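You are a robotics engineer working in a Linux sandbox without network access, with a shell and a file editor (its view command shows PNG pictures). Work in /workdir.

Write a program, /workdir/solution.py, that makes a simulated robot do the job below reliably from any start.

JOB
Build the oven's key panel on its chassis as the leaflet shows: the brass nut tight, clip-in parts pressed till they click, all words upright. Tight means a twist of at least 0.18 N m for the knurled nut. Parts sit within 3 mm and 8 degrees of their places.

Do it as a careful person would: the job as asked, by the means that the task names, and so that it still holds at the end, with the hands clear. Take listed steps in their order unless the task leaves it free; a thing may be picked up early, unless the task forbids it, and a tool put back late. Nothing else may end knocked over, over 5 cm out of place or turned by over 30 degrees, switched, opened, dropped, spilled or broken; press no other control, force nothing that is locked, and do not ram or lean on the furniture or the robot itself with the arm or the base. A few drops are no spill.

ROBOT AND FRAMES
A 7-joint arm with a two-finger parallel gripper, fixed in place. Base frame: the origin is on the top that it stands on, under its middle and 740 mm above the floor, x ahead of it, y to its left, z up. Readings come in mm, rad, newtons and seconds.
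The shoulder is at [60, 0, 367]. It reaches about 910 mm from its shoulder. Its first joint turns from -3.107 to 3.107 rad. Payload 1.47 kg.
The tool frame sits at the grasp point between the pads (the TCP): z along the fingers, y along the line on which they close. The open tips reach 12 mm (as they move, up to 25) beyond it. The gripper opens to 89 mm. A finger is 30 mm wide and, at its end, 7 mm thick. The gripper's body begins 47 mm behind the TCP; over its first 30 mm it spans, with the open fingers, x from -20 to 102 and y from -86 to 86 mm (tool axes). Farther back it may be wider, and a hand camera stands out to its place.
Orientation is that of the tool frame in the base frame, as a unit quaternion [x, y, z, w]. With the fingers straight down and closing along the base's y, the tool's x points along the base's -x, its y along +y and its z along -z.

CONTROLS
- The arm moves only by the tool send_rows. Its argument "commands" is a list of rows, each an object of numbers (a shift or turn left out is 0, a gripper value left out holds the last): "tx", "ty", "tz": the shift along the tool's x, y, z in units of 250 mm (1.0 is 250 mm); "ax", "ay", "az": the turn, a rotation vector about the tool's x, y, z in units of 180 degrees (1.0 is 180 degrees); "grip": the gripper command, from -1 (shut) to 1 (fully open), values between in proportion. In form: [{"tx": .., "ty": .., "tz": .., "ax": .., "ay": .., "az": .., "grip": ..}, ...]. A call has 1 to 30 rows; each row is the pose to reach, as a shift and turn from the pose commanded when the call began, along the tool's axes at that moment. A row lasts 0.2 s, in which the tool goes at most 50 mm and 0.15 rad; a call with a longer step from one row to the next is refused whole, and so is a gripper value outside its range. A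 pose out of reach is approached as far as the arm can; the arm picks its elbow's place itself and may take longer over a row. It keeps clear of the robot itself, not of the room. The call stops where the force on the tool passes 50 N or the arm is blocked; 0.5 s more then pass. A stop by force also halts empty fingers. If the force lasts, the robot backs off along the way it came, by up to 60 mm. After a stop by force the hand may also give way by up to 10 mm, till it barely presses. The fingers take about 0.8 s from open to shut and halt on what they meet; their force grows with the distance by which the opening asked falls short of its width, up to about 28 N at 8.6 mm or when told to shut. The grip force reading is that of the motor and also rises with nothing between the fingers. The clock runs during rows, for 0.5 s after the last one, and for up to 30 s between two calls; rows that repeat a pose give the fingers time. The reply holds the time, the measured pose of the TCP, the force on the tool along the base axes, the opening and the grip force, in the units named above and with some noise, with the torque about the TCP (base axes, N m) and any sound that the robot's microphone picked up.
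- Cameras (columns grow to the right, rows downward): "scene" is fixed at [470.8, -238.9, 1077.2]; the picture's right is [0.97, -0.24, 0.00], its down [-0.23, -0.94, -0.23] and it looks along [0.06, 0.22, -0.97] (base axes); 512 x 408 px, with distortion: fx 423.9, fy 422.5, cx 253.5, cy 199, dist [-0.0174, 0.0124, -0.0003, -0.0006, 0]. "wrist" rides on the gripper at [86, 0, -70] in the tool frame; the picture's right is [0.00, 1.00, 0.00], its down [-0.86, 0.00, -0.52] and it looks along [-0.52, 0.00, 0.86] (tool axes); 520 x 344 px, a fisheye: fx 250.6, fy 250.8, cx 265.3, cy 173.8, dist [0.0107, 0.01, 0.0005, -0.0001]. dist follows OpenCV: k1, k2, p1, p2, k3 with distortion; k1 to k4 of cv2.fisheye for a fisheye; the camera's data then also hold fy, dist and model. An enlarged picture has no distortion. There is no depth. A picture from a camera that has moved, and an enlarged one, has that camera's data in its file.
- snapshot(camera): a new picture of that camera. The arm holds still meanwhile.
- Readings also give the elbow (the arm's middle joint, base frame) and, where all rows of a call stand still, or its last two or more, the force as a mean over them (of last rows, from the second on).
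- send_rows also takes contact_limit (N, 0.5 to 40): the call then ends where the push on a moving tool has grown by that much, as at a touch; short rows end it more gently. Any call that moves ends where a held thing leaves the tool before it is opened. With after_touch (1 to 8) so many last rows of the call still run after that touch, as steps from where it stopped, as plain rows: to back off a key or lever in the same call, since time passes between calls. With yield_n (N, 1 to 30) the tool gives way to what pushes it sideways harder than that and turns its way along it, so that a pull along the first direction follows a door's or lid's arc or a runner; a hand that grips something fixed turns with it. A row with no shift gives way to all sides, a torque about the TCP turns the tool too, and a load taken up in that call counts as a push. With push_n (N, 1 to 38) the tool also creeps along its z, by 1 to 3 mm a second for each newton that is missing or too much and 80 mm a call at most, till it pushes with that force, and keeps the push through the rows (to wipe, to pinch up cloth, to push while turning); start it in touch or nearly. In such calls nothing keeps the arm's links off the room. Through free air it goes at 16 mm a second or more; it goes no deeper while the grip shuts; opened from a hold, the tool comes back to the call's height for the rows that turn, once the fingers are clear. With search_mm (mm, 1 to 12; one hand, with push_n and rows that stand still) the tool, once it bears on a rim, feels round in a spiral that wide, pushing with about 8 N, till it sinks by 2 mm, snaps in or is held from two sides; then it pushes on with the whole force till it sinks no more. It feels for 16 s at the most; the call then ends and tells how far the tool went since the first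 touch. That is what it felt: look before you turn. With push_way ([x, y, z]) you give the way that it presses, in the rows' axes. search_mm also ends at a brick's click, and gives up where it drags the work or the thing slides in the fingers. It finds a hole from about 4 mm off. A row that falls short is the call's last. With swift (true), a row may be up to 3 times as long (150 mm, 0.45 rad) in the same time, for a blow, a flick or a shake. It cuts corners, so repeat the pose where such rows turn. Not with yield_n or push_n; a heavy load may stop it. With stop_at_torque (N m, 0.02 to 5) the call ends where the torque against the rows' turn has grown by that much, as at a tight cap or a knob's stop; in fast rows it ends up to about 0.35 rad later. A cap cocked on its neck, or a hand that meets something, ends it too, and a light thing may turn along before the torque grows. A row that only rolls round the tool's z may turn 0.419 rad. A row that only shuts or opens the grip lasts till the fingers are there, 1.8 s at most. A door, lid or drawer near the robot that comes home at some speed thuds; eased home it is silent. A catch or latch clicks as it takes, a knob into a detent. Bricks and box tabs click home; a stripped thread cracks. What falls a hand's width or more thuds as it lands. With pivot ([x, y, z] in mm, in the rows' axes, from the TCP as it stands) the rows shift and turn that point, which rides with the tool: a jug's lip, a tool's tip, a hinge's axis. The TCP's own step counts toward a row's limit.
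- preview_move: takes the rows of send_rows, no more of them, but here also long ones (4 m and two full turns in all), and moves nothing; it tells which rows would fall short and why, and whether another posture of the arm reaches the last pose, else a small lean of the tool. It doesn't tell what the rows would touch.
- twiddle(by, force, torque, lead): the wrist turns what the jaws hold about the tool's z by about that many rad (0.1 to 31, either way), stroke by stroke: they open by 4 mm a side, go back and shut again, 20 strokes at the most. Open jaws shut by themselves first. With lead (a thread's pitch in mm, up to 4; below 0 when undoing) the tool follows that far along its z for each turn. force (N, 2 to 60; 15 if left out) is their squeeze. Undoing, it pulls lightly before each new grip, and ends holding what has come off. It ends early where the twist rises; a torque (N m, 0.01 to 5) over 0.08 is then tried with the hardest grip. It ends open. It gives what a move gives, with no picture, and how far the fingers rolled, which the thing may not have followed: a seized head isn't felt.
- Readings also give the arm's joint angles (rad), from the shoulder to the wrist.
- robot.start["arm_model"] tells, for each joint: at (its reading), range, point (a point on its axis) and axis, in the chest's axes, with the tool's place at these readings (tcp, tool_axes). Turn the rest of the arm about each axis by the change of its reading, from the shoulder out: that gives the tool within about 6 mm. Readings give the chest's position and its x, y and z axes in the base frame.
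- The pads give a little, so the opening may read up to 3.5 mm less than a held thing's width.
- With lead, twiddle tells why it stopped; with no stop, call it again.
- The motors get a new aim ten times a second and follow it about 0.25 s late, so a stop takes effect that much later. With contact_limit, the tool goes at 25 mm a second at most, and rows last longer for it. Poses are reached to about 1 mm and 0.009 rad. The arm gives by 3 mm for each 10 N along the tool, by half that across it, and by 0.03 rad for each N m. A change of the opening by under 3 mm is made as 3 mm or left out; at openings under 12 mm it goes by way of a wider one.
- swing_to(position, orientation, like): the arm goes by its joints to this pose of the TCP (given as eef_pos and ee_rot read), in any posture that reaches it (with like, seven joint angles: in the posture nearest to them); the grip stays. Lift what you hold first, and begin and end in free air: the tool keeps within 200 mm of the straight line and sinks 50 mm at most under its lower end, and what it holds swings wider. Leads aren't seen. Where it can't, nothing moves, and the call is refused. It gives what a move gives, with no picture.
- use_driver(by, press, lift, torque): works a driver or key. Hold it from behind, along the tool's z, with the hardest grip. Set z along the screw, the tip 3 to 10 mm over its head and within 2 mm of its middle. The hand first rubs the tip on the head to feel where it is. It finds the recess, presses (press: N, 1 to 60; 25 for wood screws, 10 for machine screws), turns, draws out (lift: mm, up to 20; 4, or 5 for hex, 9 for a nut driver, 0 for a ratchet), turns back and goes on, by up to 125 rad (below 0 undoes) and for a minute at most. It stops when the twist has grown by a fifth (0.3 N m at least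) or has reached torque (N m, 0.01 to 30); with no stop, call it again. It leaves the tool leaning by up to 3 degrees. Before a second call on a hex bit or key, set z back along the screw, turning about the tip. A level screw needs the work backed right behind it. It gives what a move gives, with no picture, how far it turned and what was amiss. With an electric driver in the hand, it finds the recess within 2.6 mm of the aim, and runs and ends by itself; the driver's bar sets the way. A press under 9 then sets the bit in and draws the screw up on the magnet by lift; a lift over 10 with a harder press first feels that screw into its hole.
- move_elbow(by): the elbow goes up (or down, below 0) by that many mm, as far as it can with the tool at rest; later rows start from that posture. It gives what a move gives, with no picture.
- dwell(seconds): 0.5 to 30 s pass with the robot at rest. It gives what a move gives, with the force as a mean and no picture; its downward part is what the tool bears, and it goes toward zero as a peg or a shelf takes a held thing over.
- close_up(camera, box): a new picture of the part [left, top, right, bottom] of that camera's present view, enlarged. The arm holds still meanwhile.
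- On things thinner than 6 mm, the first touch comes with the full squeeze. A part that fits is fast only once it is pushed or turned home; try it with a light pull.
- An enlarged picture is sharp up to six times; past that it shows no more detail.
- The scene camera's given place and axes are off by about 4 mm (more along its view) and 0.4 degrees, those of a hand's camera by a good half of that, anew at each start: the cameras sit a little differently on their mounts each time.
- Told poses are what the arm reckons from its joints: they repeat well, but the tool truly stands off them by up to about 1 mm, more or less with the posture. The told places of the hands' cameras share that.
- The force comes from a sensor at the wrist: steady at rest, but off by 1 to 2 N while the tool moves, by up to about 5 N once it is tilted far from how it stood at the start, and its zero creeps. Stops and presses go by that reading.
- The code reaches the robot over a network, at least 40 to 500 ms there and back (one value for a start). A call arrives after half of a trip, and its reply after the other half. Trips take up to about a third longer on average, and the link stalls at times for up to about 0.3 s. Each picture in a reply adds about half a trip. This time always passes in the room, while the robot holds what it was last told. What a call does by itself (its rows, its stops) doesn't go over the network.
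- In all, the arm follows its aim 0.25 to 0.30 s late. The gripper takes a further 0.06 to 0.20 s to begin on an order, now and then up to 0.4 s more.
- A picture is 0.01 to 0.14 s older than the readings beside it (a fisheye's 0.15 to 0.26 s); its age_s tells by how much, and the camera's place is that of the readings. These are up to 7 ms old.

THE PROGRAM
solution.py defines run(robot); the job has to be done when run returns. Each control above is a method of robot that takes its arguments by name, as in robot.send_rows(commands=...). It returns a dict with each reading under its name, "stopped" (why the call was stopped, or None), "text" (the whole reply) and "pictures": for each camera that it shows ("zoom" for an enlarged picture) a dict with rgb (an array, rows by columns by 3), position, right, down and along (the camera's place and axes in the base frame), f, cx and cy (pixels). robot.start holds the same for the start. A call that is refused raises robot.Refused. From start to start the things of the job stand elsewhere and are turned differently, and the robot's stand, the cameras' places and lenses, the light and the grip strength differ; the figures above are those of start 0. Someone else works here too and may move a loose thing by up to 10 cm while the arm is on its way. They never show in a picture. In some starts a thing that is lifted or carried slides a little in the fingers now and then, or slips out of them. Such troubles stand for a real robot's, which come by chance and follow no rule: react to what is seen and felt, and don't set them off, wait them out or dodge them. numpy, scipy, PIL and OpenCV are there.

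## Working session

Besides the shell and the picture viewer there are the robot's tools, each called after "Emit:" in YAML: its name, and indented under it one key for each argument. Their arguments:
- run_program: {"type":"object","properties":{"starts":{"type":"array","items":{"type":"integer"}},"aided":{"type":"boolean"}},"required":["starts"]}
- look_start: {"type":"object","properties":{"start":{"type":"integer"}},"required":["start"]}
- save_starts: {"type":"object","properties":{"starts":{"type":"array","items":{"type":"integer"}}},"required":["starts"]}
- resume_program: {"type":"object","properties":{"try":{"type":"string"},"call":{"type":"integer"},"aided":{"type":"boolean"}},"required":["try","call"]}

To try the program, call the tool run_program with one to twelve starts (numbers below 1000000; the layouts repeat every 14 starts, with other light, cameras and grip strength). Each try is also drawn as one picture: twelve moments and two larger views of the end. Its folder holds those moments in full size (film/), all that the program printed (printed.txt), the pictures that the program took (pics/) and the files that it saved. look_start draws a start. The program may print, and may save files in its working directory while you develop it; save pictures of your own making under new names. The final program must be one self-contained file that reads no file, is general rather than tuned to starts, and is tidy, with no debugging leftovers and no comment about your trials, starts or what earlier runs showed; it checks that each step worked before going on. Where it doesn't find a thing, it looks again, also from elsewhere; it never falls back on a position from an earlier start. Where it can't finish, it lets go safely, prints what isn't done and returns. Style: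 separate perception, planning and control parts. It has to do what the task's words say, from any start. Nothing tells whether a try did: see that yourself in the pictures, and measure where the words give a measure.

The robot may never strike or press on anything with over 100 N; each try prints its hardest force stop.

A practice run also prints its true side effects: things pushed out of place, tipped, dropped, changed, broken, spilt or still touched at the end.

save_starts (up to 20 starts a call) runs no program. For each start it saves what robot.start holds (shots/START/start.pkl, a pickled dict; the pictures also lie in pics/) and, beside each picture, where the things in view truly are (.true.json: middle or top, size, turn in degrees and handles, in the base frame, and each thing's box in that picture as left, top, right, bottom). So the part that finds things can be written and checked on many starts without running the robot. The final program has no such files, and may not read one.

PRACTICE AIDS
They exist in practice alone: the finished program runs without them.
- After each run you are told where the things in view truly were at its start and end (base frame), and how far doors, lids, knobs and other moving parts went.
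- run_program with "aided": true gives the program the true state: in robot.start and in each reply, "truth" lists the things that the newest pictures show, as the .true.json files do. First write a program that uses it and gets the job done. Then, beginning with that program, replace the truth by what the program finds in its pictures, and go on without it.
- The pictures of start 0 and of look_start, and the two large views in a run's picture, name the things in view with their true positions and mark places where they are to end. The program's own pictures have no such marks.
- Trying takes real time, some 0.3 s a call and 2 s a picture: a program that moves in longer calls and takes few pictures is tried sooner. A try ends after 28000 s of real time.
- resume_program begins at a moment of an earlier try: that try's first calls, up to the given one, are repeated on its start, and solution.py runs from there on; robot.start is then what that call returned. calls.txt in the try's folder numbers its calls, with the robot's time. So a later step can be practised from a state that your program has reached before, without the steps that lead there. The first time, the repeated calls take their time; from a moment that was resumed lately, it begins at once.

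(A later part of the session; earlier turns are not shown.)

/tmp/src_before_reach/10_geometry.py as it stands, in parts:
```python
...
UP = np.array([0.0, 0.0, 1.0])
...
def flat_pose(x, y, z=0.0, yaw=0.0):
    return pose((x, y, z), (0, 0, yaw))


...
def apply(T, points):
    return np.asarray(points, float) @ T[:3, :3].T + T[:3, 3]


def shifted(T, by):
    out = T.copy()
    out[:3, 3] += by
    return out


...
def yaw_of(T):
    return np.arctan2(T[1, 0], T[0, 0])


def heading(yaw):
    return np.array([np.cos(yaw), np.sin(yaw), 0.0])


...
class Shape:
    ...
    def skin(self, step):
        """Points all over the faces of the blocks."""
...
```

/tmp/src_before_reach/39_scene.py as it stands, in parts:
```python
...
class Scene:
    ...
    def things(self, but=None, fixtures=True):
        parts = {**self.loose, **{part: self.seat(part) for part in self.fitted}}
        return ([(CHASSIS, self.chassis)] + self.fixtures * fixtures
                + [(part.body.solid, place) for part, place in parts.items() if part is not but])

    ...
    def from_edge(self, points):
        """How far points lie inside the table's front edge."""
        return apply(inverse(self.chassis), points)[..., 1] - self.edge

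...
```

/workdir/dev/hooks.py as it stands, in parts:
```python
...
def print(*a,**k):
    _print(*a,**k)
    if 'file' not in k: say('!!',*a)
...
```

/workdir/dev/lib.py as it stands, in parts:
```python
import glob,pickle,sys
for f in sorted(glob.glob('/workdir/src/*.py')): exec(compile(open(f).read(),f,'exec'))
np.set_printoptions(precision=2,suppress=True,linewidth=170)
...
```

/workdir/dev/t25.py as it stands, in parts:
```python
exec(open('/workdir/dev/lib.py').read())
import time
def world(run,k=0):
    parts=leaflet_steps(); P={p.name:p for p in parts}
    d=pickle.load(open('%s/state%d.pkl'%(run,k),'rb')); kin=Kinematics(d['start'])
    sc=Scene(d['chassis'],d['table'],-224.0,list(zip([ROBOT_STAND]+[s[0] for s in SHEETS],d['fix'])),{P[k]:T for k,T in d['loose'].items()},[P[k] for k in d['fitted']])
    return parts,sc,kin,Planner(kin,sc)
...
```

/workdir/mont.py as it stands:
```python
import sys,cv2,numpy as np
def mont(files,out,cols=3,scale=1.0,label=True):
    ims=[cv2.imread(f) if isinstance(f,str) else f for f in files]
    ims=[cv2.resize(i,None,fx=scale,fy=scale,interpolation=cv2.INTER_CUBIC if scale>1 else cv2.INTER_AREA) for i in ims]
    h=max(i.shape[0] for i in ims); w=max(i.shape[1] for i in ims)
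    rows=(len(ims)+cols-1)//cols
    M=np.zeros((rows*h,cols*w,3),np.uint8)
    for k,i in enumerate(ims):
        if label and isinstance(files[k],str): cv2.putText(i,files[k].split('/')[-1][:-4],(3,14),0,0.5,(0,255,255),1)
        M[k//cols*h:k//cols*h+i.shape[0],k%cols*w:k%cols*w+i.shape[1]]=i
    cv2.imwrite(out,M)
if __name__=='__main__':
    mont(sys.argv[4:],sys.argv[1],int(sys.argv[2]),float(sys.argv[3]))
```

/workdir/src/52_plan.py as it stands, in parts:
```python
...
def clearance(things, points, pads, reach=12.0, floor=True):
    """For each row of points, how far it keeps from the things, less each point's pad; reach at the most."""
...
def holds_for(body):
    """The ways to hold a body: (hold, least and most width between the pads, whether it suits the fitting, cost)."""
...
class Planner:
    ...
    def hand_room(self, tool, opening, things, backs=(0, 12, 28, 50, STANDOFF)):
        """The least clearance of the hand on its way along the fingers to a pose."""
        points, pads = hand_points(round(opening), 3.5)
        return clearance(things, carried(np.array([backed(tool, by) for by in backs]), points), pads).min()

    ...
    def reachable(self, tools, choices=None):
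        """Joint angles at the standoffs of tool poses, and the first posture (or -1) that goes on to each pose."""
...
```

```bash
cd /workdir && export OMP_NUM_THREADS=1; grep -A3 '^grasp beeper' runs/025_start82/trace.txt | head; grep 'carry' runs/025_start82/trace.txt | head -5; mkdir -p /tmp/old/dev && sed 's#/workdir/src/#/tmp/src_before_reach/#' dev/lib.py > /tmp/old/dev/lib.py && sed 's#/workdir/dev/lib.py#/tmp/old/dev/lib.py#' dev/t25.py > /tmp/old/dev/t25.py && python3 /tmp/old/dev/t25.py '025_start82' v | head -3
```

```text
grasp beeper direct False cost 11.9 open 24 [-0.52  0.68  0.7   2.44 -0.42  1.23 -2.75]
 60 send_rows take/close_on t=131.3 p=[158.9, 31.5, 29.2] F=[-0.4, 0.9, -0.2] T=[-0.11, -0.04, 0.1] o=24.0 g=0 
 61 send_rows take/close_on t=132.6 p=[159.0, 31.4, 29.0] F=[-0.5, 1.0, -0.4] T=[-0.12, -0.02, 0.11] o=13.4 g=28 
 62 send_rows take/close_on t=133.7 p=[158.7, 31.5, 43.4] F=[-0.8, 1.0, -0.6] T=[-0.13, -0.02, 0.11] o=13.4 g=28 
--
grasp beeper direct True cost -3.9 open 24 [ 0.46  0.14  0.    2.66 -0.    0.34  2.03]
 78 send_rows take/close_on t=169.4 p=[380.3, 159.6, 31.7] F=[-0.2, 0.1, 0.6] T=[0.0, -0.04, 0.0] o=22.4 g=0 
 79 send_rows take/close_on t=170.7 p=[380.3, 159.6, 31.8] F=[-0.2, 0.2, 0.7] T=[-0.01, -0.03, 0.0] o=14.1 g=28 
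 80 close_up #25 take/close_on beeper
  carry None [-0.54  0.71  0.62  2.61 -0.53  1.05 -2.69]
 63 send_rows carry/withdraw t=142.0 p=[217.8, 48.0, 87.5] F=[-0.7, 1.0, -0.5] T=[-0.12, -0.03, 0.1] o=13.4 g=28 
  carry None [-0.56  0.63  0.75  2.46 -0.39  1.26 -2.77]
 64 send_rows carry/withdraw t=144.5 p=[217.8, 47.4, 161.7] F=[-0.6, 1.1, -0.5] T=[-0.14, -0.02, 0.12] o=13.4 g=28 
 71 send_rows set_down/carry t=156.1 p=[378.7, 166.9, 58.7] F=[-1.3, 0.8, -0.8] T=[-0.15, -0.13, 0.12] o=13.4 g=28 
start82
   beeper [151.  31.] | I c17.3 p55 5.1s spot 5.7s p55 second NO PATH 1.8s | D c0.5 p0 0.1s 17 rows 117mm top 40 q2 -0.0 q4 0.0 0.1s
   switch board [354.  67.] | D c0.2 p-0 0.2s 10 rows 172mm top 45 q2 0.0 q4 0.0 0.1sTraceback (most recent call last):
  File "/tmp/old/dev/t25.py", line 37, in <module>
    if len(sys.argv)>2 or 'NO' in s or 'LOOP' in s or 'second' in s: print('  ',part.name,at,s,flush=True)
                                                                     ~~~~~^^^^^^^^^^^^^^^^^^^^^^^^^^^^^^^^
BrokenPipeError: [Errno 32] Broken pipe
Exception ignored on flushing sys.stdout:
BrokenPipeError: [Errno 32] Broken pipe
```

Emit:
run_program:
  starts: [52,1,3,4,9,13]

```text
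start 52: the program ran to its end; ended at 1262 s after 641 calls; force stops 0; side effects: none; picture: runs/029_start52/film.png
truly, at the start (base frame, mm): scale ring middle [598.0, 278.0, 4.0], turned 169.0 degrees; coil spring middle [668.0, 341.0, 7.0], turned -51.0 degrees; coil spring middle [693.0, 114.0, 7.0], turned -144.0 degrees; display board middle [637.0, 53.0, 8.0], turned 119.0 degrees; display cover middle [893.0, 62.0, 10.0], turned 99.0 degrees; switch board middle [837.0, 214.0, 6.0], turned -106.0 degrees; key frame middle [718.0, 178.0, 9.0], turned 171.0 degrees; thaw key cap middle [219.0, 109.0, 8.0], turned -179.0 degrees; power key cap middle [221.0, 232.0, 8.0], turned -72.0 degrees; timer key cap middle [401.0, 56.0, 8.0], turned -101.0 degrees; minus key cap middle [371.0, 159.0, 8.0], turned 55.0 degrees; plate key cap middle [236.0, 184.0, 8.0], turned -9.0 degrees; plus key cap middle [281.0, 103.0, 8.0], turned -13.0 degrees; round beeper middle [764.0, 96.0, 7.0], turned -163.0 degrees; knurled nut middle [324.0, 242.0, 5.0], turned -59.0 degrees; timer knob middle [150.0, 252.0, 11.0], turned 9.0 degrees
truly, at the end (base frame, mm): scale ring middle [500.0, 177.0, 28.0], turned -11.0 degrees; display cover middle [500.0, 35.0, 34.0], turned 0.0 degrees; key frame middle [500.0, 103.0, 33.0], turned 0.0 degrees; thaw key cap middle [526.0, 89.0, 44.0], turned 0.0 degrees; power key cap middle [500.0, 89.0, 44.0], turned 0.0 degrees; timer key cap middle [474.0, 89.0, 44.0], turned -179.0 degrees; minus key cap middle [526.0, 118.0, 44.0], turned 0.0 degrees; plate key cap middle [500.0, 118.0, 44.0], turned 0.0 degrees; plus key cap middle [474.0, 118.0, 44.0], turned -180.0 degrees; round beeper middle [534.0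, 151.0, 31.0], turned -178.0 degrees; timer knob middle [500.0, 177.0, 43.0], turned 39.0 degrees; stop key cap middle [525.0, 218.0, 33.0], turned -180.0 degrees; start key cap middle [475.0, 218.0, 33.0], turned -180.0 degrees; open button middle [500.0, 251.0, 33.0], turned 180.0 degrees; leaflet middle [622.0, -164.0, 133.0], turned 178.0 degrees
blue cap: it is not where it was seen
blue cap: it is not where it was seen
orange cap: it is not where it was seen
yellow cap: its print can't be read
START key: it is not where it was seen
STOP key: it is not where it was seen
OPEN key: it is not where it was seen

start 1: the program ran to its end; ended at 1373 s after 669 calls; force stops 0; side effects: none; picture: runs/029_start1/film.png
truly, at the start (base frame, mm): scale ring middle [690.0, 50.0, 4.0], turned -49.0 degrees; coil spring middle [497.0, -34.0, 7.0], turned 55.0 degrees; coil spring middle [358.0, 26.0, 7.0], turned 109.0 degrees; display board middle [350.0, 145.0, 8.0], turned -58.0 degrees; display cover middle [148.0, 371.0, 10.0], turned 85.0 degrees; switch board middle [185.0, 196.0, 6.0], turned -120.0 degrees; key frame middle [261.0, 29.0, 9.0], turned -175.0 degrees; thaw key cap middle [630.0, 275.0, 8.0], turned 90.0 degrees; power key cap middle [412.0, -74.0, 8.0], turned -112.0 degrees; timer key cap middle [599.0, 107.0, 8.0], turned -108.0 degrees; minus key cap middle [688.0, -18.0, 8.0], turned 156.0 degrees; plate key cap middle [539.0, 98.0, 8.0], turned -33.0 degrees; plus key cap middle [740.0, 288.0, 8.0], turned -169.0 degrees; round beeper middle [248.0, 175.0, 7.0], turned -82.0 degrees; knurled nut middle [788.0, 257.0, 5.0], turned 88.0 degrees; timer knob middle [783.0, 73.0, 11.0], turned 60.0 degrees
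truly, at the end (base frame, mm): scale ring middle [450.0, 73.0, 28.0], turned 41.0 degrees; display cover middle [450.0, 215.0, 34.0], turned 0.0 degrees; key frame middle [450.0, 147.0, 33.0], turned 0.0 degrees; thaw key cap middle [424.0, 162.0, 44.0], turned -180.0 degrees; power key cap middle [450.0, 162.0, 44.0], turned 0.0 degrees; timer key cap middle [476.0, 162.0, 44.0], turned 0.0 degrees; minus key cap middle [424.0, 133.0, 44.0], turned 180.0 degrees; plate key cap middle [450.0, 133.0, 44.0], turned 0.0 degrees; plus key cap middle [476.0, 133.0, 44.0], turned 180.0 degrees; round beeper middle [416.0, 99.0, 31.0], turned -9.0 degrees; timer knob middle [450.0, 73.0, 43.0], turned 135.0 degrees; stop key cap middle [425.0, 32.0, 33.0], turned 0.0 degrees; start key cap middle [475.0, 32.0, 33.0], turned 0.0 degrees; open button middle [450.0, -1.0, 33.0], turned 0.0 degrees; leaflet middle [465.0, 432.0, 133.0], turned -3.0 degrees
TRIAL switch board the jaws did not get it
switch board: it is not where it was seen
TRIAL display board it slipped out of the fingers
TRIAL display cover the arm was stopped on its way: the arm was blocked (hand on something outside); the commanded pose is now the measured one
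blue cap: it is not where it was seen
orange cap: it is not where it was seen
START key: it is not where it was seen
STOP key: it is not where it was seen
OPEN key: it is not where it was seen

start 3: the program crashed; ended at 979 s after 506 calls; force stops 0; side effects: kp spring1 is still touched; picture: runs/029_start3/film.png
truly, at the start (base frame, mm): scale ring middle [636.0, 56.0, 4.0], turned -14.0 degrees; coil spring middle [330.0, 130.0, 7.0], turned -94.0 degrees; coil spring middle [528.0, 102.0, 7.0], turned -89.0 degrees; display board middle [167.0, -26.0, 8.0], turned -180.0 degrees; display cover middle [157.0, 258.0, 10.0], turned -77.0 degrees; switch board middle [162.0, 120.0, 6.0], turned -134.0 degrees; key frame middle [277.0, 253.0, 9.0], turned -63.0 degrees; thaw key cap middle [352.0, 198.0, 8.0], turned 34.0 degrees; power key cap middle [735.0, 52.0, 8.0], turned 42.0 degrees; timer key cap middle [605.0, 211.0, 8.0], turned -92.0 degrees; minus key cap middle [681.0, 183.0, 8.0], turned 17.0 degrees; plate key cap middle [438.0, 308.0, 8.0], turned -106.0 degrees; plus key cap middle [747.0, 160.0, 8.0], turned 15.0 degrees; round beeper middle [234.0, -45.0, 7.0], turned -156.0 degrees; knurled nut middle [754.0, 274.0, 5.0], turned -170.0 degrees; timer knob middle [574.0, -55.0, 11.0], turned -117.0 degrees
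truly, at the end (base frame, mm): scale ring middle [450.0, 73.0, 28.0], turned 16.0 degrees; coil spring middle [527.0, 102.0, 22.0], turned -88.0 degrees; display board middle [450.0, 215.0, 32.0], turned 0.0 degrees; switch board middle [450.0, 147.0, 30.0], turned 180.0 degrees; key frame middle [277.0, 253.0, 9.0], turned -63.0 degrees; power key cap middle [735.0, 52.0, 8.0], turned 42.0 degrees; timer key cap middle [605.0, 211.0, 8.0], turned -92.0 degrees; minus key cap middle [681.0, 183.0, 8.0], turned 17.0 degrees; plate key cap middle [438.0, 308.0, 8.0], turned -106.0 degrees; plus key cap middle [747.0, 160.0, 8.0], turned 15.0 degrees; knurled nut middle [754.0, 274.0, 5.0], turned -170.0 degrees; timer knob middle [574.0, -55.0, 11.0], turned -117.0 degrees; stop key cap middle [790.0, -17.0, 9.0], turned -142.0 degrees; start key cap middle [458.0, -73.0, 9.0], turned -78.0 degrees; open button middle [358.0, 24.0, 9.0], turned -97.0 degrees; leaflet middle [441.0, 453.0, 133.0], turned -1.0 degrees
beeper: it slipped out of the fingers
beeper: it slipped out of the fingers
TRIAL switch board it is not where it was seen
switch board: it slipped out of the fingers
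Traceback (most recent call last):
  File "solution.py", line 2498, in run
    try: experiment(robot) if 'experiment' in globals() else _run(robot)
         ~~~~~~~~~~^^^^^^^
  File "solution.py", line 2535, in experiment
    SPOT[0]=far_spot(f,part); f.set_down(part)
            ~~~~~~~~^^^^^^^^
  File "solution.py", line 2525, in far_spot
    if f.planner.carry(part,g,f.arm.joints,f.arm.aim@inverse(g.hold),shifted(spot,30*UP),2) is None: continue
       ~~~~~~~~~~~~~~~^^^^^^^^^^^^^^^^^^^^^^^^^^^^^^^^^^^^^^^^^^^^^^^^^^^^^^^^^^^^^^^^^^^^^
  File "solution.py", line 2449, in w
    r=f(*a,**k); note(r,*a); return r
                 ~~~~^^^^^^
TypeError: <lambda>() takes 7 positional arguments but 8 were given

start 4: the program ran to its end; ended at 1692 s after 918 calls; force stops 0; side effects: none; picture: runs/029_start4/film.png
truly, at the start (base frame, mm): scale ring middle [305.0, -63.0, 4.0], turned -76.0 degrees; coil spring middle [408.0, 120.0, 7.0], turned 35.0 degrees; coil spring middle [277.0, -158.0, 7.0], turned -96.0 degrees; display board middle [323.0, 122.0, 8.0], turned -83.0 degrees; display cover middle [375.0, 16.0, 10.0], turned 179.0 degrees; switch board middle [177.0, 184.0, 6.0], turned -130.0 degrees; key frame middle [220.0, 39.0, 9.0], turned 97.0 degrees; thaw key cap middle [771.0, 2.0, 8.0], turned 77.0 degrees; power key cap middle [772.0, 57.0, 8.0], turned -110.0 degrees; timer key cap middle [847.0, 3.0, 8.0], turned -72.0 degrees; minus key cap middle [741.0, 163.0, 8.0], turned -131.0 degrees; plate key cap middle [800.0, -138.0, 8.0], turned -73.0 degrees; plus key cap middle [673.0, -152.0, 8.0], turned -141.0 degrees; round beeper middle [599.0, -62.0, 7.0], turned -109.0 degrees; knurled nut middle [583.0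, 196.0, 5.0], turned -146.0 degrees; timer knob middle [680.0, -38.0, 11.0], turned 68.0 degrees
truly, at the end (base frame, mm): scale ring middle [500.0, -27.0, 28.0], turned -16.0 degrees; display cover middle [500.0, 115.0, 34.0], turned 0.0 degrees; key frame middle [500.0, 47.0, 33.0], turned 180.0 degrees; thaw key cap middle [474.0, 62.0, 44.0], turned 180.0 degrees; power key cap middle [500.0, 62.0, 44.0], turned 180.0 degrees; timer key cap middle [526.0, 62.0, 44.0], turned -180.0 degrees; minus key cap middle [474.0, 33.0, 44.0], turned -180.0 degrees; plate key cap middle [500.0, 33.0, 44.0], turned -180.0 degrees; plus key cap middle [526.0, 32.0, 44.0], turned 180.0 degrees; round beeper middle [466.0, -1.0, 31.0], turned -81.0 degrees; timer knob middle [500.0, -27.0, 43.0], turned -22.0 degrees; stop key cap middle [475.0, -68.0, 33.0], turned 0.0 degrees; start key cap middle [525.0, -68.0, 33.0], turned 0.0 degrees; open button middle [500.0, -101.0, 33.0], turned 0.0 degrees; leaflet middle [510.0, 341.0, 133.0], turned -1.0 degrees
beeper: it is not where it was seen
TRIAL switch board the jaws did not get it
switch board: it is not where it was seen
switch board: it slipped out of the fingers
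switch board: it slid in the fingers
display board: it is not where it was seen
knurled nut: it slipped out of the fingers
knurled nut: it does not take the thread this way up
key frame: it slid in the fingers
blue cap: it is not where it was seen
orange cap: it is not where it was seen
yellow cap: it is not where it was seen
START key: it is not where it was seen
START key: it slipped out of the fingers
START key: it slid in the fingers
STOP key: it is not where it was seen
OPEN key: it slipped out of the fingers

start 9: the program ran to its end; ended at 1555 s after 776 calls; force stops 0; side effects: none; picture: runs/029_start9/film.png
truly, at the start (base frame, mm): scale ring middle [742.0, 180.0, 4.0], turned 160.0 degrees; coil spring middle [214.0, 212.0, 7.0], turned -117.0 degrees; coil spring middle [294.0, 61.0, 7.0], turned 71.0 degrees; display board middle [380.0, 216.0, 8.0], turned -18.0 degrees; display cover middle [242.0, 291.0, 10.0], turned 14.0 degrees; switch board middle [413.0, 124.0, 6.0], turned 55.0 degrees; key frame middle [285.0, 162.0, 9.0], turned -99.0 degrees; thaw key cap middle [774.0, -23.0, 8.0], turned 48.0 degrees; power key cap middle [436.0, -42.0, 8.0], turned -42.0 degrees; timer key cap middle [568.0, -47.0, 8.0], turned -71.0 degrees; minus key cap middle [813.0, 27.0, 8.0], turned 88.0 degrees; plate key cap middle [772.0, 301.0, 8.0], turned 168.0 degrees; plus key cap middle [726.0, -9.0, 8.0], turned -169.0 degrees; round beeper middle [489.0, 269.0, 7.0], turned 169.0 degrees; knurled nut middle [821.0, 167.0, 5.0], turned -43.0 degrees; timer knob middle [741.0, 55.0, 11.0], turned -76.0 degrees
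truly, at the end (base frame, mm): scale ring middle [550.0, 73.0, 28.0], turned -126.0 degrees; display cover middle [550.0, 215.0, 34.0], turned -180.0 degrees; key frame middle [550.0, 147.0, 33.0], turned -180.0 degrees; thaw key cap middle [524.0, 161.0, 44.0], turned 0.0 degrees; power key cap middle [550.0, 161.0, 44.0], turned 180.0 degrees; timer key cap middle [576.0, 161.0, 44.0], turned 180.0 degrees; minus key cap middle [524.0, 132.0, 44.0], turned -180.0 degrees; plate key cap middle [550.0, 132.0, 44.0], turned 180.0 degrees; plus key cap middle [576.0, 133.0, 44.0], turned -180.0 degrees; round beeper middle [516.0, 99.0, 31.0], turned 79.0 degrees; timer knob middle [550.0, 73.0, 43.0], turned 88.0 degrees; stop key cap middle [525.0, 32.0, 33.0], turned 0.0 degrees; start key cap middle [575.0, 32.0, 33.0], turned 0.0 degrees; open button middle [550.0, -1.0, 33.0], turned 0.0 degrees; leaflet middle [526.0, 444.0, 133.0], turned -2.0 degrees
switch board: it is not where it was seen
right spring: it slipped out of the fingers
blue cap: it is not where it was seen
TRIAL orange cap it slipped out of the fingers
TRIAL black cap it is not where it was seen
START key: it is not where it was seen
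STOP key: it is not where it was seen
OPEN key: it is not where it was seen

start 13: the program ran to its end; ended at 1299 s after 689 calls; force stops 0; side effects: none; picture: runs/029_start13/film.png
truly, at the start (base frame, mm): scale ring middle [701.0, -116.0, 4.0], turned 91.0 degrees; coil spring middle [181.0, 13.0, 7.0], turned -69.0 degrees; coil spring middle [432.0, 59.0, 7.0], turned 102.0 degrees; display board middle [392.0, 186.0, 8.0], turned 48.0 degrees; display cover middle [250.0, 232.0, 10.0], turned 34.0 degrees; switch board middle [516.0, -122.0, 6.0], turned -152.0 degrees; key frame middle [325.0, 95.0, 9.0], turned -10.0 degrees; thaw key cap middle [657.0, 133.0, 8.0], turned -175.0 degrees; power key cap middle [742.0, 180.0, 8.0], turned 87.0 degrees; timer key cap middle [726.0, 9.0, 8.0], turned -152.0 degrees; minus key cap middle [878.0, 32.0, 8.0], turned -31.0 degrees; plate key cap middle [811.0, 33.0, 8.0], turned -106.0 degrees; plus key cap middle [738.0, -31.0, 8.0], turned -15.0 degrees; round beeper middle [647.0, 50.0, 7.0], turned 60.0 degrees; knurled nut middle [843.0, 179.0, 5.0], turned -66.0 degrees; timer knob middle [660.0, -23.0, 11.0], turned -78.0 degrees
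truly, at the end (base frame, mm): scale ring middle [550.0, 23.0, 28.0], turned -105.0 degrees; display cover middle [550.0, 165.0, 34.0], turned -180.0 degrees; key frame middle [550.0, 97.0, 33.0], turned -180.0 degrees; thaw key cap middle [524.0, 112.0, 44.0], turned -180.0 degrees; power key cap middle [550.0, 112.0, 44.0], turned 180.0 degrees; timer key cap middle [576.0, 112.0, 44.0], turned -180.0 degrees; minus key cap middle [524.0, 83.0, 44.0], turned 0.0 degrees; plate key cap middle [550.0, 83.0, 44.0], turned 0.0 degrees; plus key cap middle [576.0, 83.0, 44.0], turned -180.0 degrees; round beeper middle [516.0, 49.0, 31.0], turned 59.0 degrees; timer knob middle [550.0, 23.0, 43.0], turned 148.0 degrees; stop key cap middle [525.0, -18.0, 33.0], turned 0.0 degrees; start key cap middle [575.0, -18.0, 33.0], turned 0.0 degrees; open button middle [550.0, -51.0, 33.0], turned 0.0 degrees; leaflet middle [555.0, 387.0, 133.0], turned 1.0 degrees
TRIAL switch board the jaws did not get it
switch board: it is not where it was seen
switch board: it slid in the fingers
display board: it is not where it was seen
blue cap: it is not where it was seen
orange cap: it is not where it was seen
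yellow cap: it is not where it was seen
START key: it is not where it was seen
STOP key: it is not where it was seen
```

```bash
cd /workdir && for s in 52 1 4 9 13; do echo "=== $s"; grep -A3 '^  twist' runs/029_start$s/trace.txt | grep -v '^--' | awk '/^  twist/{t=$0; n=0; next} /^grasp/{g=$2" "$3; next} {n++; if(n==2){match($0,/o=[0-9.]+/); print g, t, substr($0,RSTART,RLENGTH)}}' | grep -v 'twist [0-3] pitch -\?0 ' | cut -c1-170; grep -c FAR runs/029_start$s/trace.txt; done
```

```text
=== 52
switch board   twist 0 pitch 53 (72, 72) at [836.31 214.29  -0.21] o=72.0
display board   twist 45 pitch 25 (18.8, np.float64(66.46803743153546)) at [636.64  52.6    0.  ] o=29.7
scale ring   twist 0 pitch 45 (46, 46) at [597.44 277.06  -0.04] o=45.9
left spring   twist 0 pitch 45 (11, 11) at [667.72 340.1   -0.01] o=10.4
knurled nut   twist 0 pitch 45 (25.5, 25.5) at [323.56 241.21   0.05] o=26.0
key frame   twist 0 pitch 50 (31.2, 31.2) at [718.03 177.29   0.27] o=31.1
display cover   twist 0 pitch 45 (84, 84) at [892.22  62.4    0.01] o=84.0
blue cap   twist 45 pitch 45 (14, np.float64(24.041630560342615)) at [218.12 108.6   -0.01] o=24.1
orange cap   twist 45 pitch 45 (14, np.float64(24.041630560342615)) at [220.82 231.7   -0.01] o=24.1
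yellow cap   twist 30 pitch 45 (14, np.float64(22.12435565298214)) at [400.51  55.41  -0.02] o=22.1
black cap   twist 0 pitch 45 (14, 14) at [281.16 103.07  -0.01] o=14.0
START key   twist 45 pitch 45 (16, np.float64(33.94112549695428)) at [173.22 197.82  -0.06] o=33.6
STOP key   twist 45 pitch 45 (16, np.float64(33.94112549695428)) at [298.46 -34.35  -0.06] o=33.6
OPEN key   twist 45 pitch 45 (26, np.float64(57.982756057296896)) at [724.55 283.47  -0.07] o=26.0
timer knob   twist 0 pitch 45 (36, 36) at [149.54 251.5    0.05] o=36.7
0
=== 1
switch board   twist 45 pitch 25 (47, np.float64(84.14570696119915)) at [185.16 196.42  -0.05] o=30.5
switch board   twist 0 pitch -12 (47, 47) at [191.79 195.3   -0.09] o=46.8
display board   twist 45 pitch 25 (18.8, np.float64(66.46803743153546)) at [350.06 145.32  -0.06] o=38.0
scale ring   twist 0 pitch 45 (46, 46) at [689.28  49.44  -0.07] o=46.0
left spring   twist 0 pitch 25 (11, 11) at [497.21 -34.21  -0.01] o=10.8
knurled nut   twist 0 pitch 45 (25.5, 25.5) at [787.92 256.26   0.06] o=25.2
key frame   twist 0 pitch 58 (31.2, 31.2) at [260.53  29.04   0.14] o=31.2
blue cap   twist 45 pitch 45 (14, np.float64(24.041630560342615)) at [629.52 275.34  -0.01] o=24.0
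orange cap   twist 45 pitch 45 (14, np.float64(24.041630560342615)) at [411.65 -74.69  -0.01] o=24.0
yellow cap   twist 30 pitch 45 (14, np.float64(22.12435565298214)) at [598.41 107.36   0.  ] o=14.0
black cap   twist 0 pitch 45 (14, 14) at [740.29 288.12  -0.02] o=14.0
START key   twist 45 pitch 45 (16, np.float64(33.94112549695428)) at [650.66 217.15  -0.  ] o=33.5
STOP key   twist 45 pitch 45 (16, np.float64(33.94112549695428)) at [626.09  60.14   0.03] o=33.5
OPEN key   twist 45 pitch 45 (26, np.float64(57.982756057296896)) at [231.97  95.59  -0.02] o=26.0
timer knob   twist 0 pitch 45 (36, 36) at [783.32  72.49   0.08] o=36.8
0
=== 4
switch board   twist 45 pitch 25 (47, np.float64(84.14570696119915)) at [177.23 183.8   -0.04] o=31.9
switch board   twist 0 pitch -12 (47, 47) at [181.24 178.23  -0.21] o=46.8
switch board   twist 0 pitch -12 (47, 48) at [438.46   2.22  24.61] o=46.8
display board   twist 45 pitch 25 (18.8, np.float64(66.46803743153546)) at [322.75 121.52  -0.12] o=30.7
scale ring   twist 0 pitch 45 (46, 46) at [304.71 -63.33  -0.02] o=45.9
left spring   twist 0 pitch 45 (11, 11) at [ 276.79 -156.82   -0.  ] o=10.8
knurled nut   twist 0 pitch 45 (25.5, 25.5) at [583.27 195.69   0.06] o=26.0
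knurled nut   twist 0 pitch -55 (25.5, 26.5) at [ 379.8  -121.61    9.  ] o=26.0
knurled nut   twist 0 pitch 80 (25.5, 26.5) at [ 383.57 -113.43   12.75] o=25.1
key frame   twist 0 pitch 58 (31.2, 31.2) at [219.37  39.14   0.05] o=31.3
display cover   twist 30 pitch 45 (44, np.float64(68.12733176437584)) at [373.97  16.14  -0.13] o=44.3
blue cap   twist 30 pitch 45 (14, np.float64(22.12435565298214)) at [771.27   1.93   0.  ] o=22.0
orange cap   twist 45 pitch 45 (14, np.float64(24.041630560342615)) at [772.6   56.69   0.01] o=23.9
yellow cap   twist 45 pitch 45 (14, np.float64(24.041630560342615)) at [846.41   2.43   0.  ] o=23.9
purple cap   twist 0 pitch 15 (20, 20) at [ 799.25 -138.77   -0.01] o=20.1
black cap   twist 0 pitch 45 (14, 14) at [ 673.   -152.26    0.  ] o=13.9
START key   twist 45 pitch 45 (16, np.float64(33.94112549695428)) at [644.37 117.3    0.  ] o=33.5
STOP key   twist 45 pitch 45 (16, np.float64(33.94112549695428)) at [ 628.9  -150.33    0.02] o=33.5
OPEN key   twist 30 pitch 45 (26, np.float64(47.34272207354931)) at [ 366.25 -189.05   -0.03] o=26.0
OPEN key   twist 0 pitch 9 (26, 27) at [ 408.95 -101.04    7.21] o=26.0
timer knob   twist 0 pitch 45 (36, 36) at [679.58 -38.27   0.09] o=36.9
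0
=== 9
switch board   twist 30 pitch 25 (47, np.float64(71.59143337951359)) at [412.96 123.83  -0.08] o=47.9
display board   twist 30 pitch 25 (18.8, np.float64(49.652123150307816)) at [379.92 215.82  -0.13] o=30.5
scale ring   twist 0 pitch 45 (46, 46) at [741.41 180.27  -0.04] o=45.6
left spring   twist 0 pitch 45 (11, 11) at [294.21  62.08  -0.01] o=10.9
right spring   twist 0 pitch -26 (11, 12) at [515.2    9.08  23.9 ] o=10.4
knurled nut   twist 0 pitch 45 (25.5, 25.5) at [820.6  167.9    0.01] o=25.2
key frame   twist 0 pitch 58 (31.2, 31.2) at [285.08 161.74  -0.04] o=31.1
display cover   twist 30 pitch 45 (44, np.float64(68.12733176437584)) at [241.82 291.56   0.11] o=44.8
blue cap   twist 45 pitch 45 (14, np.float64(24.041630560342615)) at [772.99 -22.08  -0.01] o=24.1
orange cap   twist 30 pitch 45 (14, np.float64(22.12435565298214)) at [436.14 -41.31  -0.01] o=14.3
orange cap   twist 0 pitch 20 (14, 15) at [435.92 -45.87  16.  ] o=14.0
orange cap   twist 0 pitch 70 (14, 15) at [416.77  19.02  10.  ] o=14.0
yellow cap   twist 30 pitch 45 (14, np.float64(22.12435565298214)) at [568.   -46.28  -0.05] o=22.1
white cap   twist 0 pitch 15 (20, 20) at [811.89  27.98   0.  ] o=19.9
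purple cap   twist 0 pitch 25 (14, 14) at [771.05 302.03  -0.02] o=14.0
START key   twist 45 pitch 45 (16, np.float64(33.94112549695428)) at [658.44  79.11   0.01] o=33.6
STOP key   twist 30 pitch 45 (16, np.float64(35.712812921102035)) at [662.56 228.12  -0.05] o=35.6
OPEN key   twist 45 pitch 45 (26, np.float64(57.982756057296896)) at [373.85 -55.93   0.01] o=26.3
timer knob   twist 0 pitch 45 (36, 36) at [740.51  56.1    0.01] o=36.7
0
=== 13
switch board   twist 45 pitch 25 (47, np.float64(84.14570696119915)) at [ 517.05 -122.98   -0.18] o=31.5
display board   twist 45 pitch 25 (18.8, np.float64(66.46803743153546)) at [393.02 186.21  -0.06] o=30.0
scale ring   twist 0 pitch 45 (46, 46) at [ 701.53 -116.98   -0.07] o=44.5
left spring   twist 0 pitch 45 (11, 11) at [433.98  59.51  -0.01] o=10.8
right spring   twist 0 pitch -12 (11, 11) at [181.71  12.58  -0.01] o=10.8
knurled nut   twist 0 pitch 45 (25.5, 25.5) at [844.77 178.1    0.05] o=25.6
key frame   twist 0 pitch 50 (31.2, 31.2) at [325.69  95.05  -0.22] o=31.2
display cover   twist 30 pitch 45 (44, np.float64(68.12733176437584)) at [251.66 232.22  -0.02] o=44.1
blue cap   twist 45 pitch 35 (14, np.float64(24.041630560342615)) at [658.44 132.73  -0.  ] o=23.9
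orange cap   twist 30 pitch 45 (14, np.float64(22.12435565298214)) at [742.9  178.87   0.01] o=21.7
yellow cap   twist 30 pitch 45 (14, np.float64(24.320508075688775)) at [726.92   8.33  -0.01] o=24.3
white cap   twist 0 pitch 45 (14, 14) at [879.78  31.08  -0.01] o=14.1
purple cap   twist 0 pitch 15 (20, 20) at [811.78  32.35  -0.01] o=19.9
black cap   twist 0 pitch 45 (20, 20) at [738.73 -31.77  -0.02] o=19.9
START key   twist 45 pitch 45 (16, np.float64(33.94112549695428)) at [763.55  46.49  -0.01] o=33.6
STOP key   twist 45 pitch 45 (16, np.float64(33.94112549695428)) at [820.62 128.63   0.01] o=33.6
OPEN key   twist 30 pitch 45 (26, np.float64(47.34272207354931)) at [320.33 -52.7   -0.04] o=26.0
timer knob   twist 0 pitch 45 (36, 36) at [660.85 -24.28   0.06] o=35.9
0
```

```bash
cd /workdir && grep -B14 -A12 'TRIAL display cover' runs/029_start1/trace.txt | cut -c1-260; grep -B8 -A3 'TRIAL switch board' runs/029_start1/trace.txt runs/029_start4/trace.txt runs/029_start13/trace.txt -h | cut -c1-260
```

```text
297 send_rows enter/press t=711.0 p=[449.8, 146.9, 52.1] F=[-1.3, 0.0, 6.7] T=[-0.02, -0.04, 0.0] o=58.0 g=28 
  >> press 7 [-0.12  0.05  0.95] [-0.7 -0.6  7. ] []
298 send_rows click/press t=712.5 p=[449.7, 146.8, 51.2] F=[2.0, 0.6, 10.1] T=[-0.06, 0.09, 0.03] o=58.0 g=28 ['heard: snap']
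  >> press 14 [-0.22  0.    0.05] [ 2.6  0.  10.4] ['snap']
299 send_rows let_go/press t=714.5 p=[449.7, 146.7, 51.2] F=[-0.5, 2.2, 2.8] T=[0.03, -0.06, -0.04] o=58.0 g=28 
  >> press 2 [-0.22 -0.1   0.05] [0.1 1.6 3.1] ['snap']
300 send_rows insert/let_go t=715.9 p=[450.2, 145.5, 50.2] F=[-0.8, 0.4, 0.0] T=[-0.02, -0.12, 0.0] o=62.5 g=0 
301 send_rows insert/let_go t=717.6 p=[450.0, 146.9, 96.0] F=[-0.5, 0.4, -0.2] T=[-0.03, -0.06, 0.0] o=62.5 g=0 
302 close_up #67 insert/confirm key frame
  done 0.91 0.90 [-0.13 -0.01  0.66] [ 0.02 -0.01  0.02]
303 send_rows insert/confirm t=719.0 p=[449.4, 146.7, 126.4] F=[-0.6, -0.2, 0.1] T=[0.06, -0.09, 0.0] o=62.5 g=0 
== trial display cover
304 swing_to  travel/swing t=720.6 p=[449.4, 146.8, 186.9] F=[-0.8, 0.5, -0.1] T=[-0.04, -0.12, 0.0] o=62.5 g=0 
305 swing_to  travel/swing t=723.9 p=[173.8, 410.6, 305.7] F=[-0.7, 1.1, 0.6] T=[-0.02, -0.07, 0.01] o=62.5 g=0 STOP ['the wrist leant on something, up to 53 N', 'hardest press of base, trunk or arm so far: 52 N', 'stops so far: 1', 'stopped: the arm was block
!! TRIAL display cover the arm was stopped on its way: the arm was blocked (hand on something outside); the commanded pose is now the measured one
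== state 8 display cover call 305
306 send_rows persist/take t=725.2 p=[173.7, 410.7, 305.6] F=[-0.7, 1.0, 0.8] T=[0.0, -0.07, 0.02] o=54.5 g=0 ['the wrist leant on something, up to 12 N', 'hardest press of base, trunk or arm so far: 52 N', 'stops so far: 1']
307 swing_to  travel/swing t=729.2 p=[148.7, 371.4, 167.8] F=[-0.6, 0.2, 0.3] T=[0.01, -0.09, 0.01] o=54.5 g=0 ['hardest press of base, trunk or arm so far: 52 N', 'stops so far: 1']
308 swing_to  travel/swing t=730.4 p=[148.5, 371.2, 108.0] F=[-0.3, 0.4, -0.1] T=[-0.03, -0.04, 0.0] o=54.5 g=0 ['hardest press of base, trunk or arm so far: 52 N', 'stops so far: 1']
309 send_rows persist/take t=731.9 p=[148.4, 371.6, 59.6] F=[-0.6, 0.4, -0.1] T=[-0.03, -0.08, 0.0] o=54.5 g=0 ['hardest press of base, trunk or arm so far: 52 N', 'stops so far: 1']
310 close_up #68 take/sight display cover
  sight display cover  q 0.76 True [-0.23 -1.16] -0.0 at [148.1  370.33   0.04]
  twist 0 pitch 0 (44, 44) at [148.1  370.33   0.04]
grasp display cover direct True cost -3.9 open 54 [ 1.34  0.19  0.    2.58 -0.    0.37 -0.15]
311 send_rows take/close_on t=734.5 p=[147.5, 370.1, 32.9] F=[-0.8, 0.4, 0.3] T=[-0.03, -0.11, 0.0] o=54.5 g=0 ['hardest press of base, trunk or arm so far: 52 N', 'stops so far: 1']
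312 send_rows take/close_on t=736.4 p=[147.4, 370.0, 33.2] F=[-0.7, 0.5, 0.3] T=[-0.05, -0.09, 0.0] o=44.0 g=28 ['hardest press of base, trunk or arm so far: 52 N', 'stops so far: 1']
313 close_up #69 take/close_on display cover
 78 send_rows forced_take/take t=153.6 p=[194.7, 199.7, 54.1] F=[-0.2, 0.1, 0.3] T=[0.01, -0.04, 0.0] o=88.8 g=0 
 79 close_up #27 take/sight switch board
  sight switch board  q 0.88 True [-0.18 -0.48] 0.1 at [185.16 196.42  -0.05]
  twist 45 pitch 25 (47, np.float64(84.14570696119915)) at [185.16 196.42  -0.05]
grasp switch board direct False cost 20.9 open 89.0 [-0.06  0.91  1.02  2.19  2.5  -0.91  1.16]
 80 send_rows take/close_on t=156.4 p=[183.0, 195.9, 29.0] F=[-0.5, 0.1, 0.2] T=[0.01, -0.08, 0.01] o=88.8 g=0 
 81 send_rows take/close_on t=158.5 p=[184.5, 198.2, 36.4] F=[-0.3, 3.1, 20.5] T=[-0.45, -0.19, 0.07] o=30.5 g=26 
 82 send_rows take/close_on t=161.7 p=[184.9, 198.8, 39.5] F=[-0.4, -0.1, 0.1] T=[0.03, -0.05, 0.0] o=88.8 g=0 
!! TRIAL switch board the jaws did not get it
 83 send_rows experiment/withdraw t=163.2 p=[183.0, 195.8, 104.8] F=[-0.6, -0.3, 0.3] T=[0.05, -0.09, -0.02] o=88.8 g=0 
== state 1 switch board call 83
 84 send_rows persist/take t=165.7 p=[183.1, 195.9, 104.3] F=[-0.4, -0.2, 0.2] T=[0.04, -0.07, -0.01] o=56.8 g=0 
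--
 70 send_rows forced_take/take t=113.5 p=[187.2, 184.7, 54.0] F=[-0.2, 0.1, -0.2] T=[0.0, -0.01, 0.01] o=88.7 g=0 
 71 close_up #21 take/sight switch board
  sight switch board  q 0.87 True [-0.81 -0.44] -0.0 at [177.23 183.8   -0.04]
  twist 45 pitch 25 (47, np.float64(84.14570696119915)) at [177.23 183.8   -0.04]
grasp switch board direct False cost 20.9 open 89.0 [-0.2   0.88  1.07  2.29  2.5  -0.83  1.28]
 72 send_rows take/close_on t=115.7 p=[175.5, 183.2, 29.3] F=[0.1, -0.1, 0.1] T=[0.02, 0.01, -0.01] o=88.7 g=0 
 73 send_rows take/close_on t=117.5 p=[175.3, 186.0, 35.8] F=[-1.7, 4.2, 20.9] T=[-0.52, 0.01, -0.03] o=31.9 g=25 
 74 send_rows take/close_on t=120.5 p=[178.2, 186.0, 42.3] F=[-0.2, 0.0, 0.4] T=[0.01, -0.04, -0.01] o=88.3 g=0 
!! TRIAL switch board the jaws did not get it
 75 send_rows experiment/withdraw t=121.8 p=[175.8, 183.3, 104.6] F=[0.0, 0.2, 0.4] T=[-0.02, -0.02, 0.0] o=88.3 g=0 
== state 1 switch board call 75
 76 send_rows persist/take t=124.7 p=[175.8, 183.3, 104.1] F=[-0.1, 0.2, 0.0] T=[-0.04, -0.01, 0.0] o=56.4 g=0 
--
 77 send_rows forced_take/take t=134.8 p=[520.8, -113.2, 53.5] F=[-0.1, 0.0, 0.3] T=[0.03, -0.02, 0.01] o=88.7 g=0 
 78 close_up #27 take/sight switch board
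  sight switch board  q 0.85 True [-0.84 -0.16] 0.3 at [ 517.05 -122.98   -0.18]
  twist 45 pitch 25 (47, np.float64(84.14570696119915)) at [ 517.05 -122.98   -0.18]
grasp switch board direct False cost 17.9 open 89.0 [-0.06  0.51  0.    2.1  -0.64  0.76  2.33]
 79 send_rows take/close_on t=137.1 p=[516.2, -124.8, 28.9] F=[0.0, -0.2, 0.3] T=[0.05, 0.0, 0.0] o=88.7 g=0 
 80 send_rows take/close_on t=139.4 p=[519.4, -126.4, 37.7] F=[-0.9, -1.3, 18.2] T=[0.15, 0.55, -0.02] o=31.5 g=25 
 81 send_rows take/close_on t=142.0 p=[520.2, -126.1, 41.1] F=[-0.3, 0.0, -0.1] T=[0.02, -0.04, 0.02] o=88.7 g=0 
!! TRIAL switch board the jaws did not get it
 82 send_rows experiment/withdraw t=143.4 p=[516.1, -124.5, 104.1] F=[-0.4, -0.1, -0.3] T=[0.0, -0.03, 0.02] o=88.7 g=0 
== state 1 switch board call 82
 83 send_rows persist/take t=145.0 p=[516.3, -124.9, 104.1] F=[-0.5, -0.1, -0.1] T=[0.02, -0.07, 0.03] o=56.8 g=0 
```

```bash
cd /workdir && export OMP_NUM_THREADS=1; cat > dev/t50.py <<'EOF'
import sys
A=sys.argv[1:]; sys.argv=sys.argv[:1]; __name__='x'
exec(open('/workdir/dev/t25.py').read())
parts,sc,kin,pl=world('/workdir/runs/029_start1',3); P={p.name:p for p in parts}; part=P['scale ring']
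hold=[h for h,w,s,c in holds_for(part.body) if abs(np.degrees(np.arcsin(h[2,0]))-45)<1][0]
base=kin.points[0]*(1,1,0)
for r in (841,828):
  for az in (-0.2,-0.1,0,0.1):
    spot=flat_pose(*(base+r*heading(az)),az-yaw_of(hold))
    print(r,az,sc.from_edge(spot[:3,3]),clearance(sc.things(part),apply(spot,part.body.skin())[None],0.0,50.0,floor=False),pl.reachable([shifted(spot@hold,-3*UP)]),pl.hand_room(spot@hold,55,sc.things(part)),yaw_of(hold))
print([T[:3,3] for s,T in sc.fixtures])
EOF
python3 dev/t50.py; grep -n "def yaw_of" -A4 src/10_geometry.py; ls runs/029_start1/film
```

```text
841 -0.2 -55.93743401856665 [50.] (array([[-0.1 ,  1.2 ,  0.  ,  1.2 ,  1.  , -0.09, -0.92]]), array([-1])) 5.785052449384359 1.224646799147353e-16
841 -0.1 27.190824906597555 [50.] (array([[ 0.  ,  1.2 ,  0.  ,  1.2 ,  1.  , -0.09, -0.92]]), array([-1])) 5.785052449384359 1.224646799147353e-16
841 0 111.1530887657923 [50.] (array([[ 0.1 ,  1.2 ,  0.  ,  1.2 ,  1.  , -0.09, -0.92]]), array([-1])) 5.785052449384359 1.224646799147353e-16
841 0.1 195.11043437277098 [50.] (array([[ 0.2 ,  1.2 ,  0.  ,  1.2 ,  1.  , -0.09, -0.92]]), array([-1])) 5.785052449384359 1.224646799147353e-16
828 -0.2 -53.362192951332304 [50.] (array([[-0.08,  1.18,  0.  ,  1.2 ,  1.33, -0.09, -1.24]]), array([-1])) 5.785052449384359 1.224646799147353e-16
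828 -0.1 28.48108694169497 [50.] (array([[ 0.02,  1.18,  0.  ,  1.2 ,  1.33, -0.09, -1.24]]), array([-1])) 5.785052449384359 1.224646799147353e-16
828 0 111.14547989700206 [50.] (array([[ 0.12,  1.18,  0.  ,  1.2 ,  1.33, -0.09, -1.24]]), array([-1])) 5.785052449384359 1.224646799147353e-16
828 0.1 193.80503062539486 [50.] (array([[ 0.22,  1.18,  0.  ,  1.2 ,  1.33, -0.09, -1.24]]), array([-1])) 5.785052449384359 1.224646799147353e-16
[array([0., 0., 0.]), array([456.31, 338.07,   4.97]), array([794.87, 333.96,   3.2 ])]
51:def yaw_of(T):
52-    return np.arctan2(T[1, 0], T[0, 0])
53-
54-
55-def heading(yaw):
00_0s.png
01_43s.png
02_82s.png
03_124s.png
04_185s.png
05_269s.png
06_418s.png
07_675s.png
08_879s.png
09_1030s.png
10_1206s.png
11_1373s.png
```

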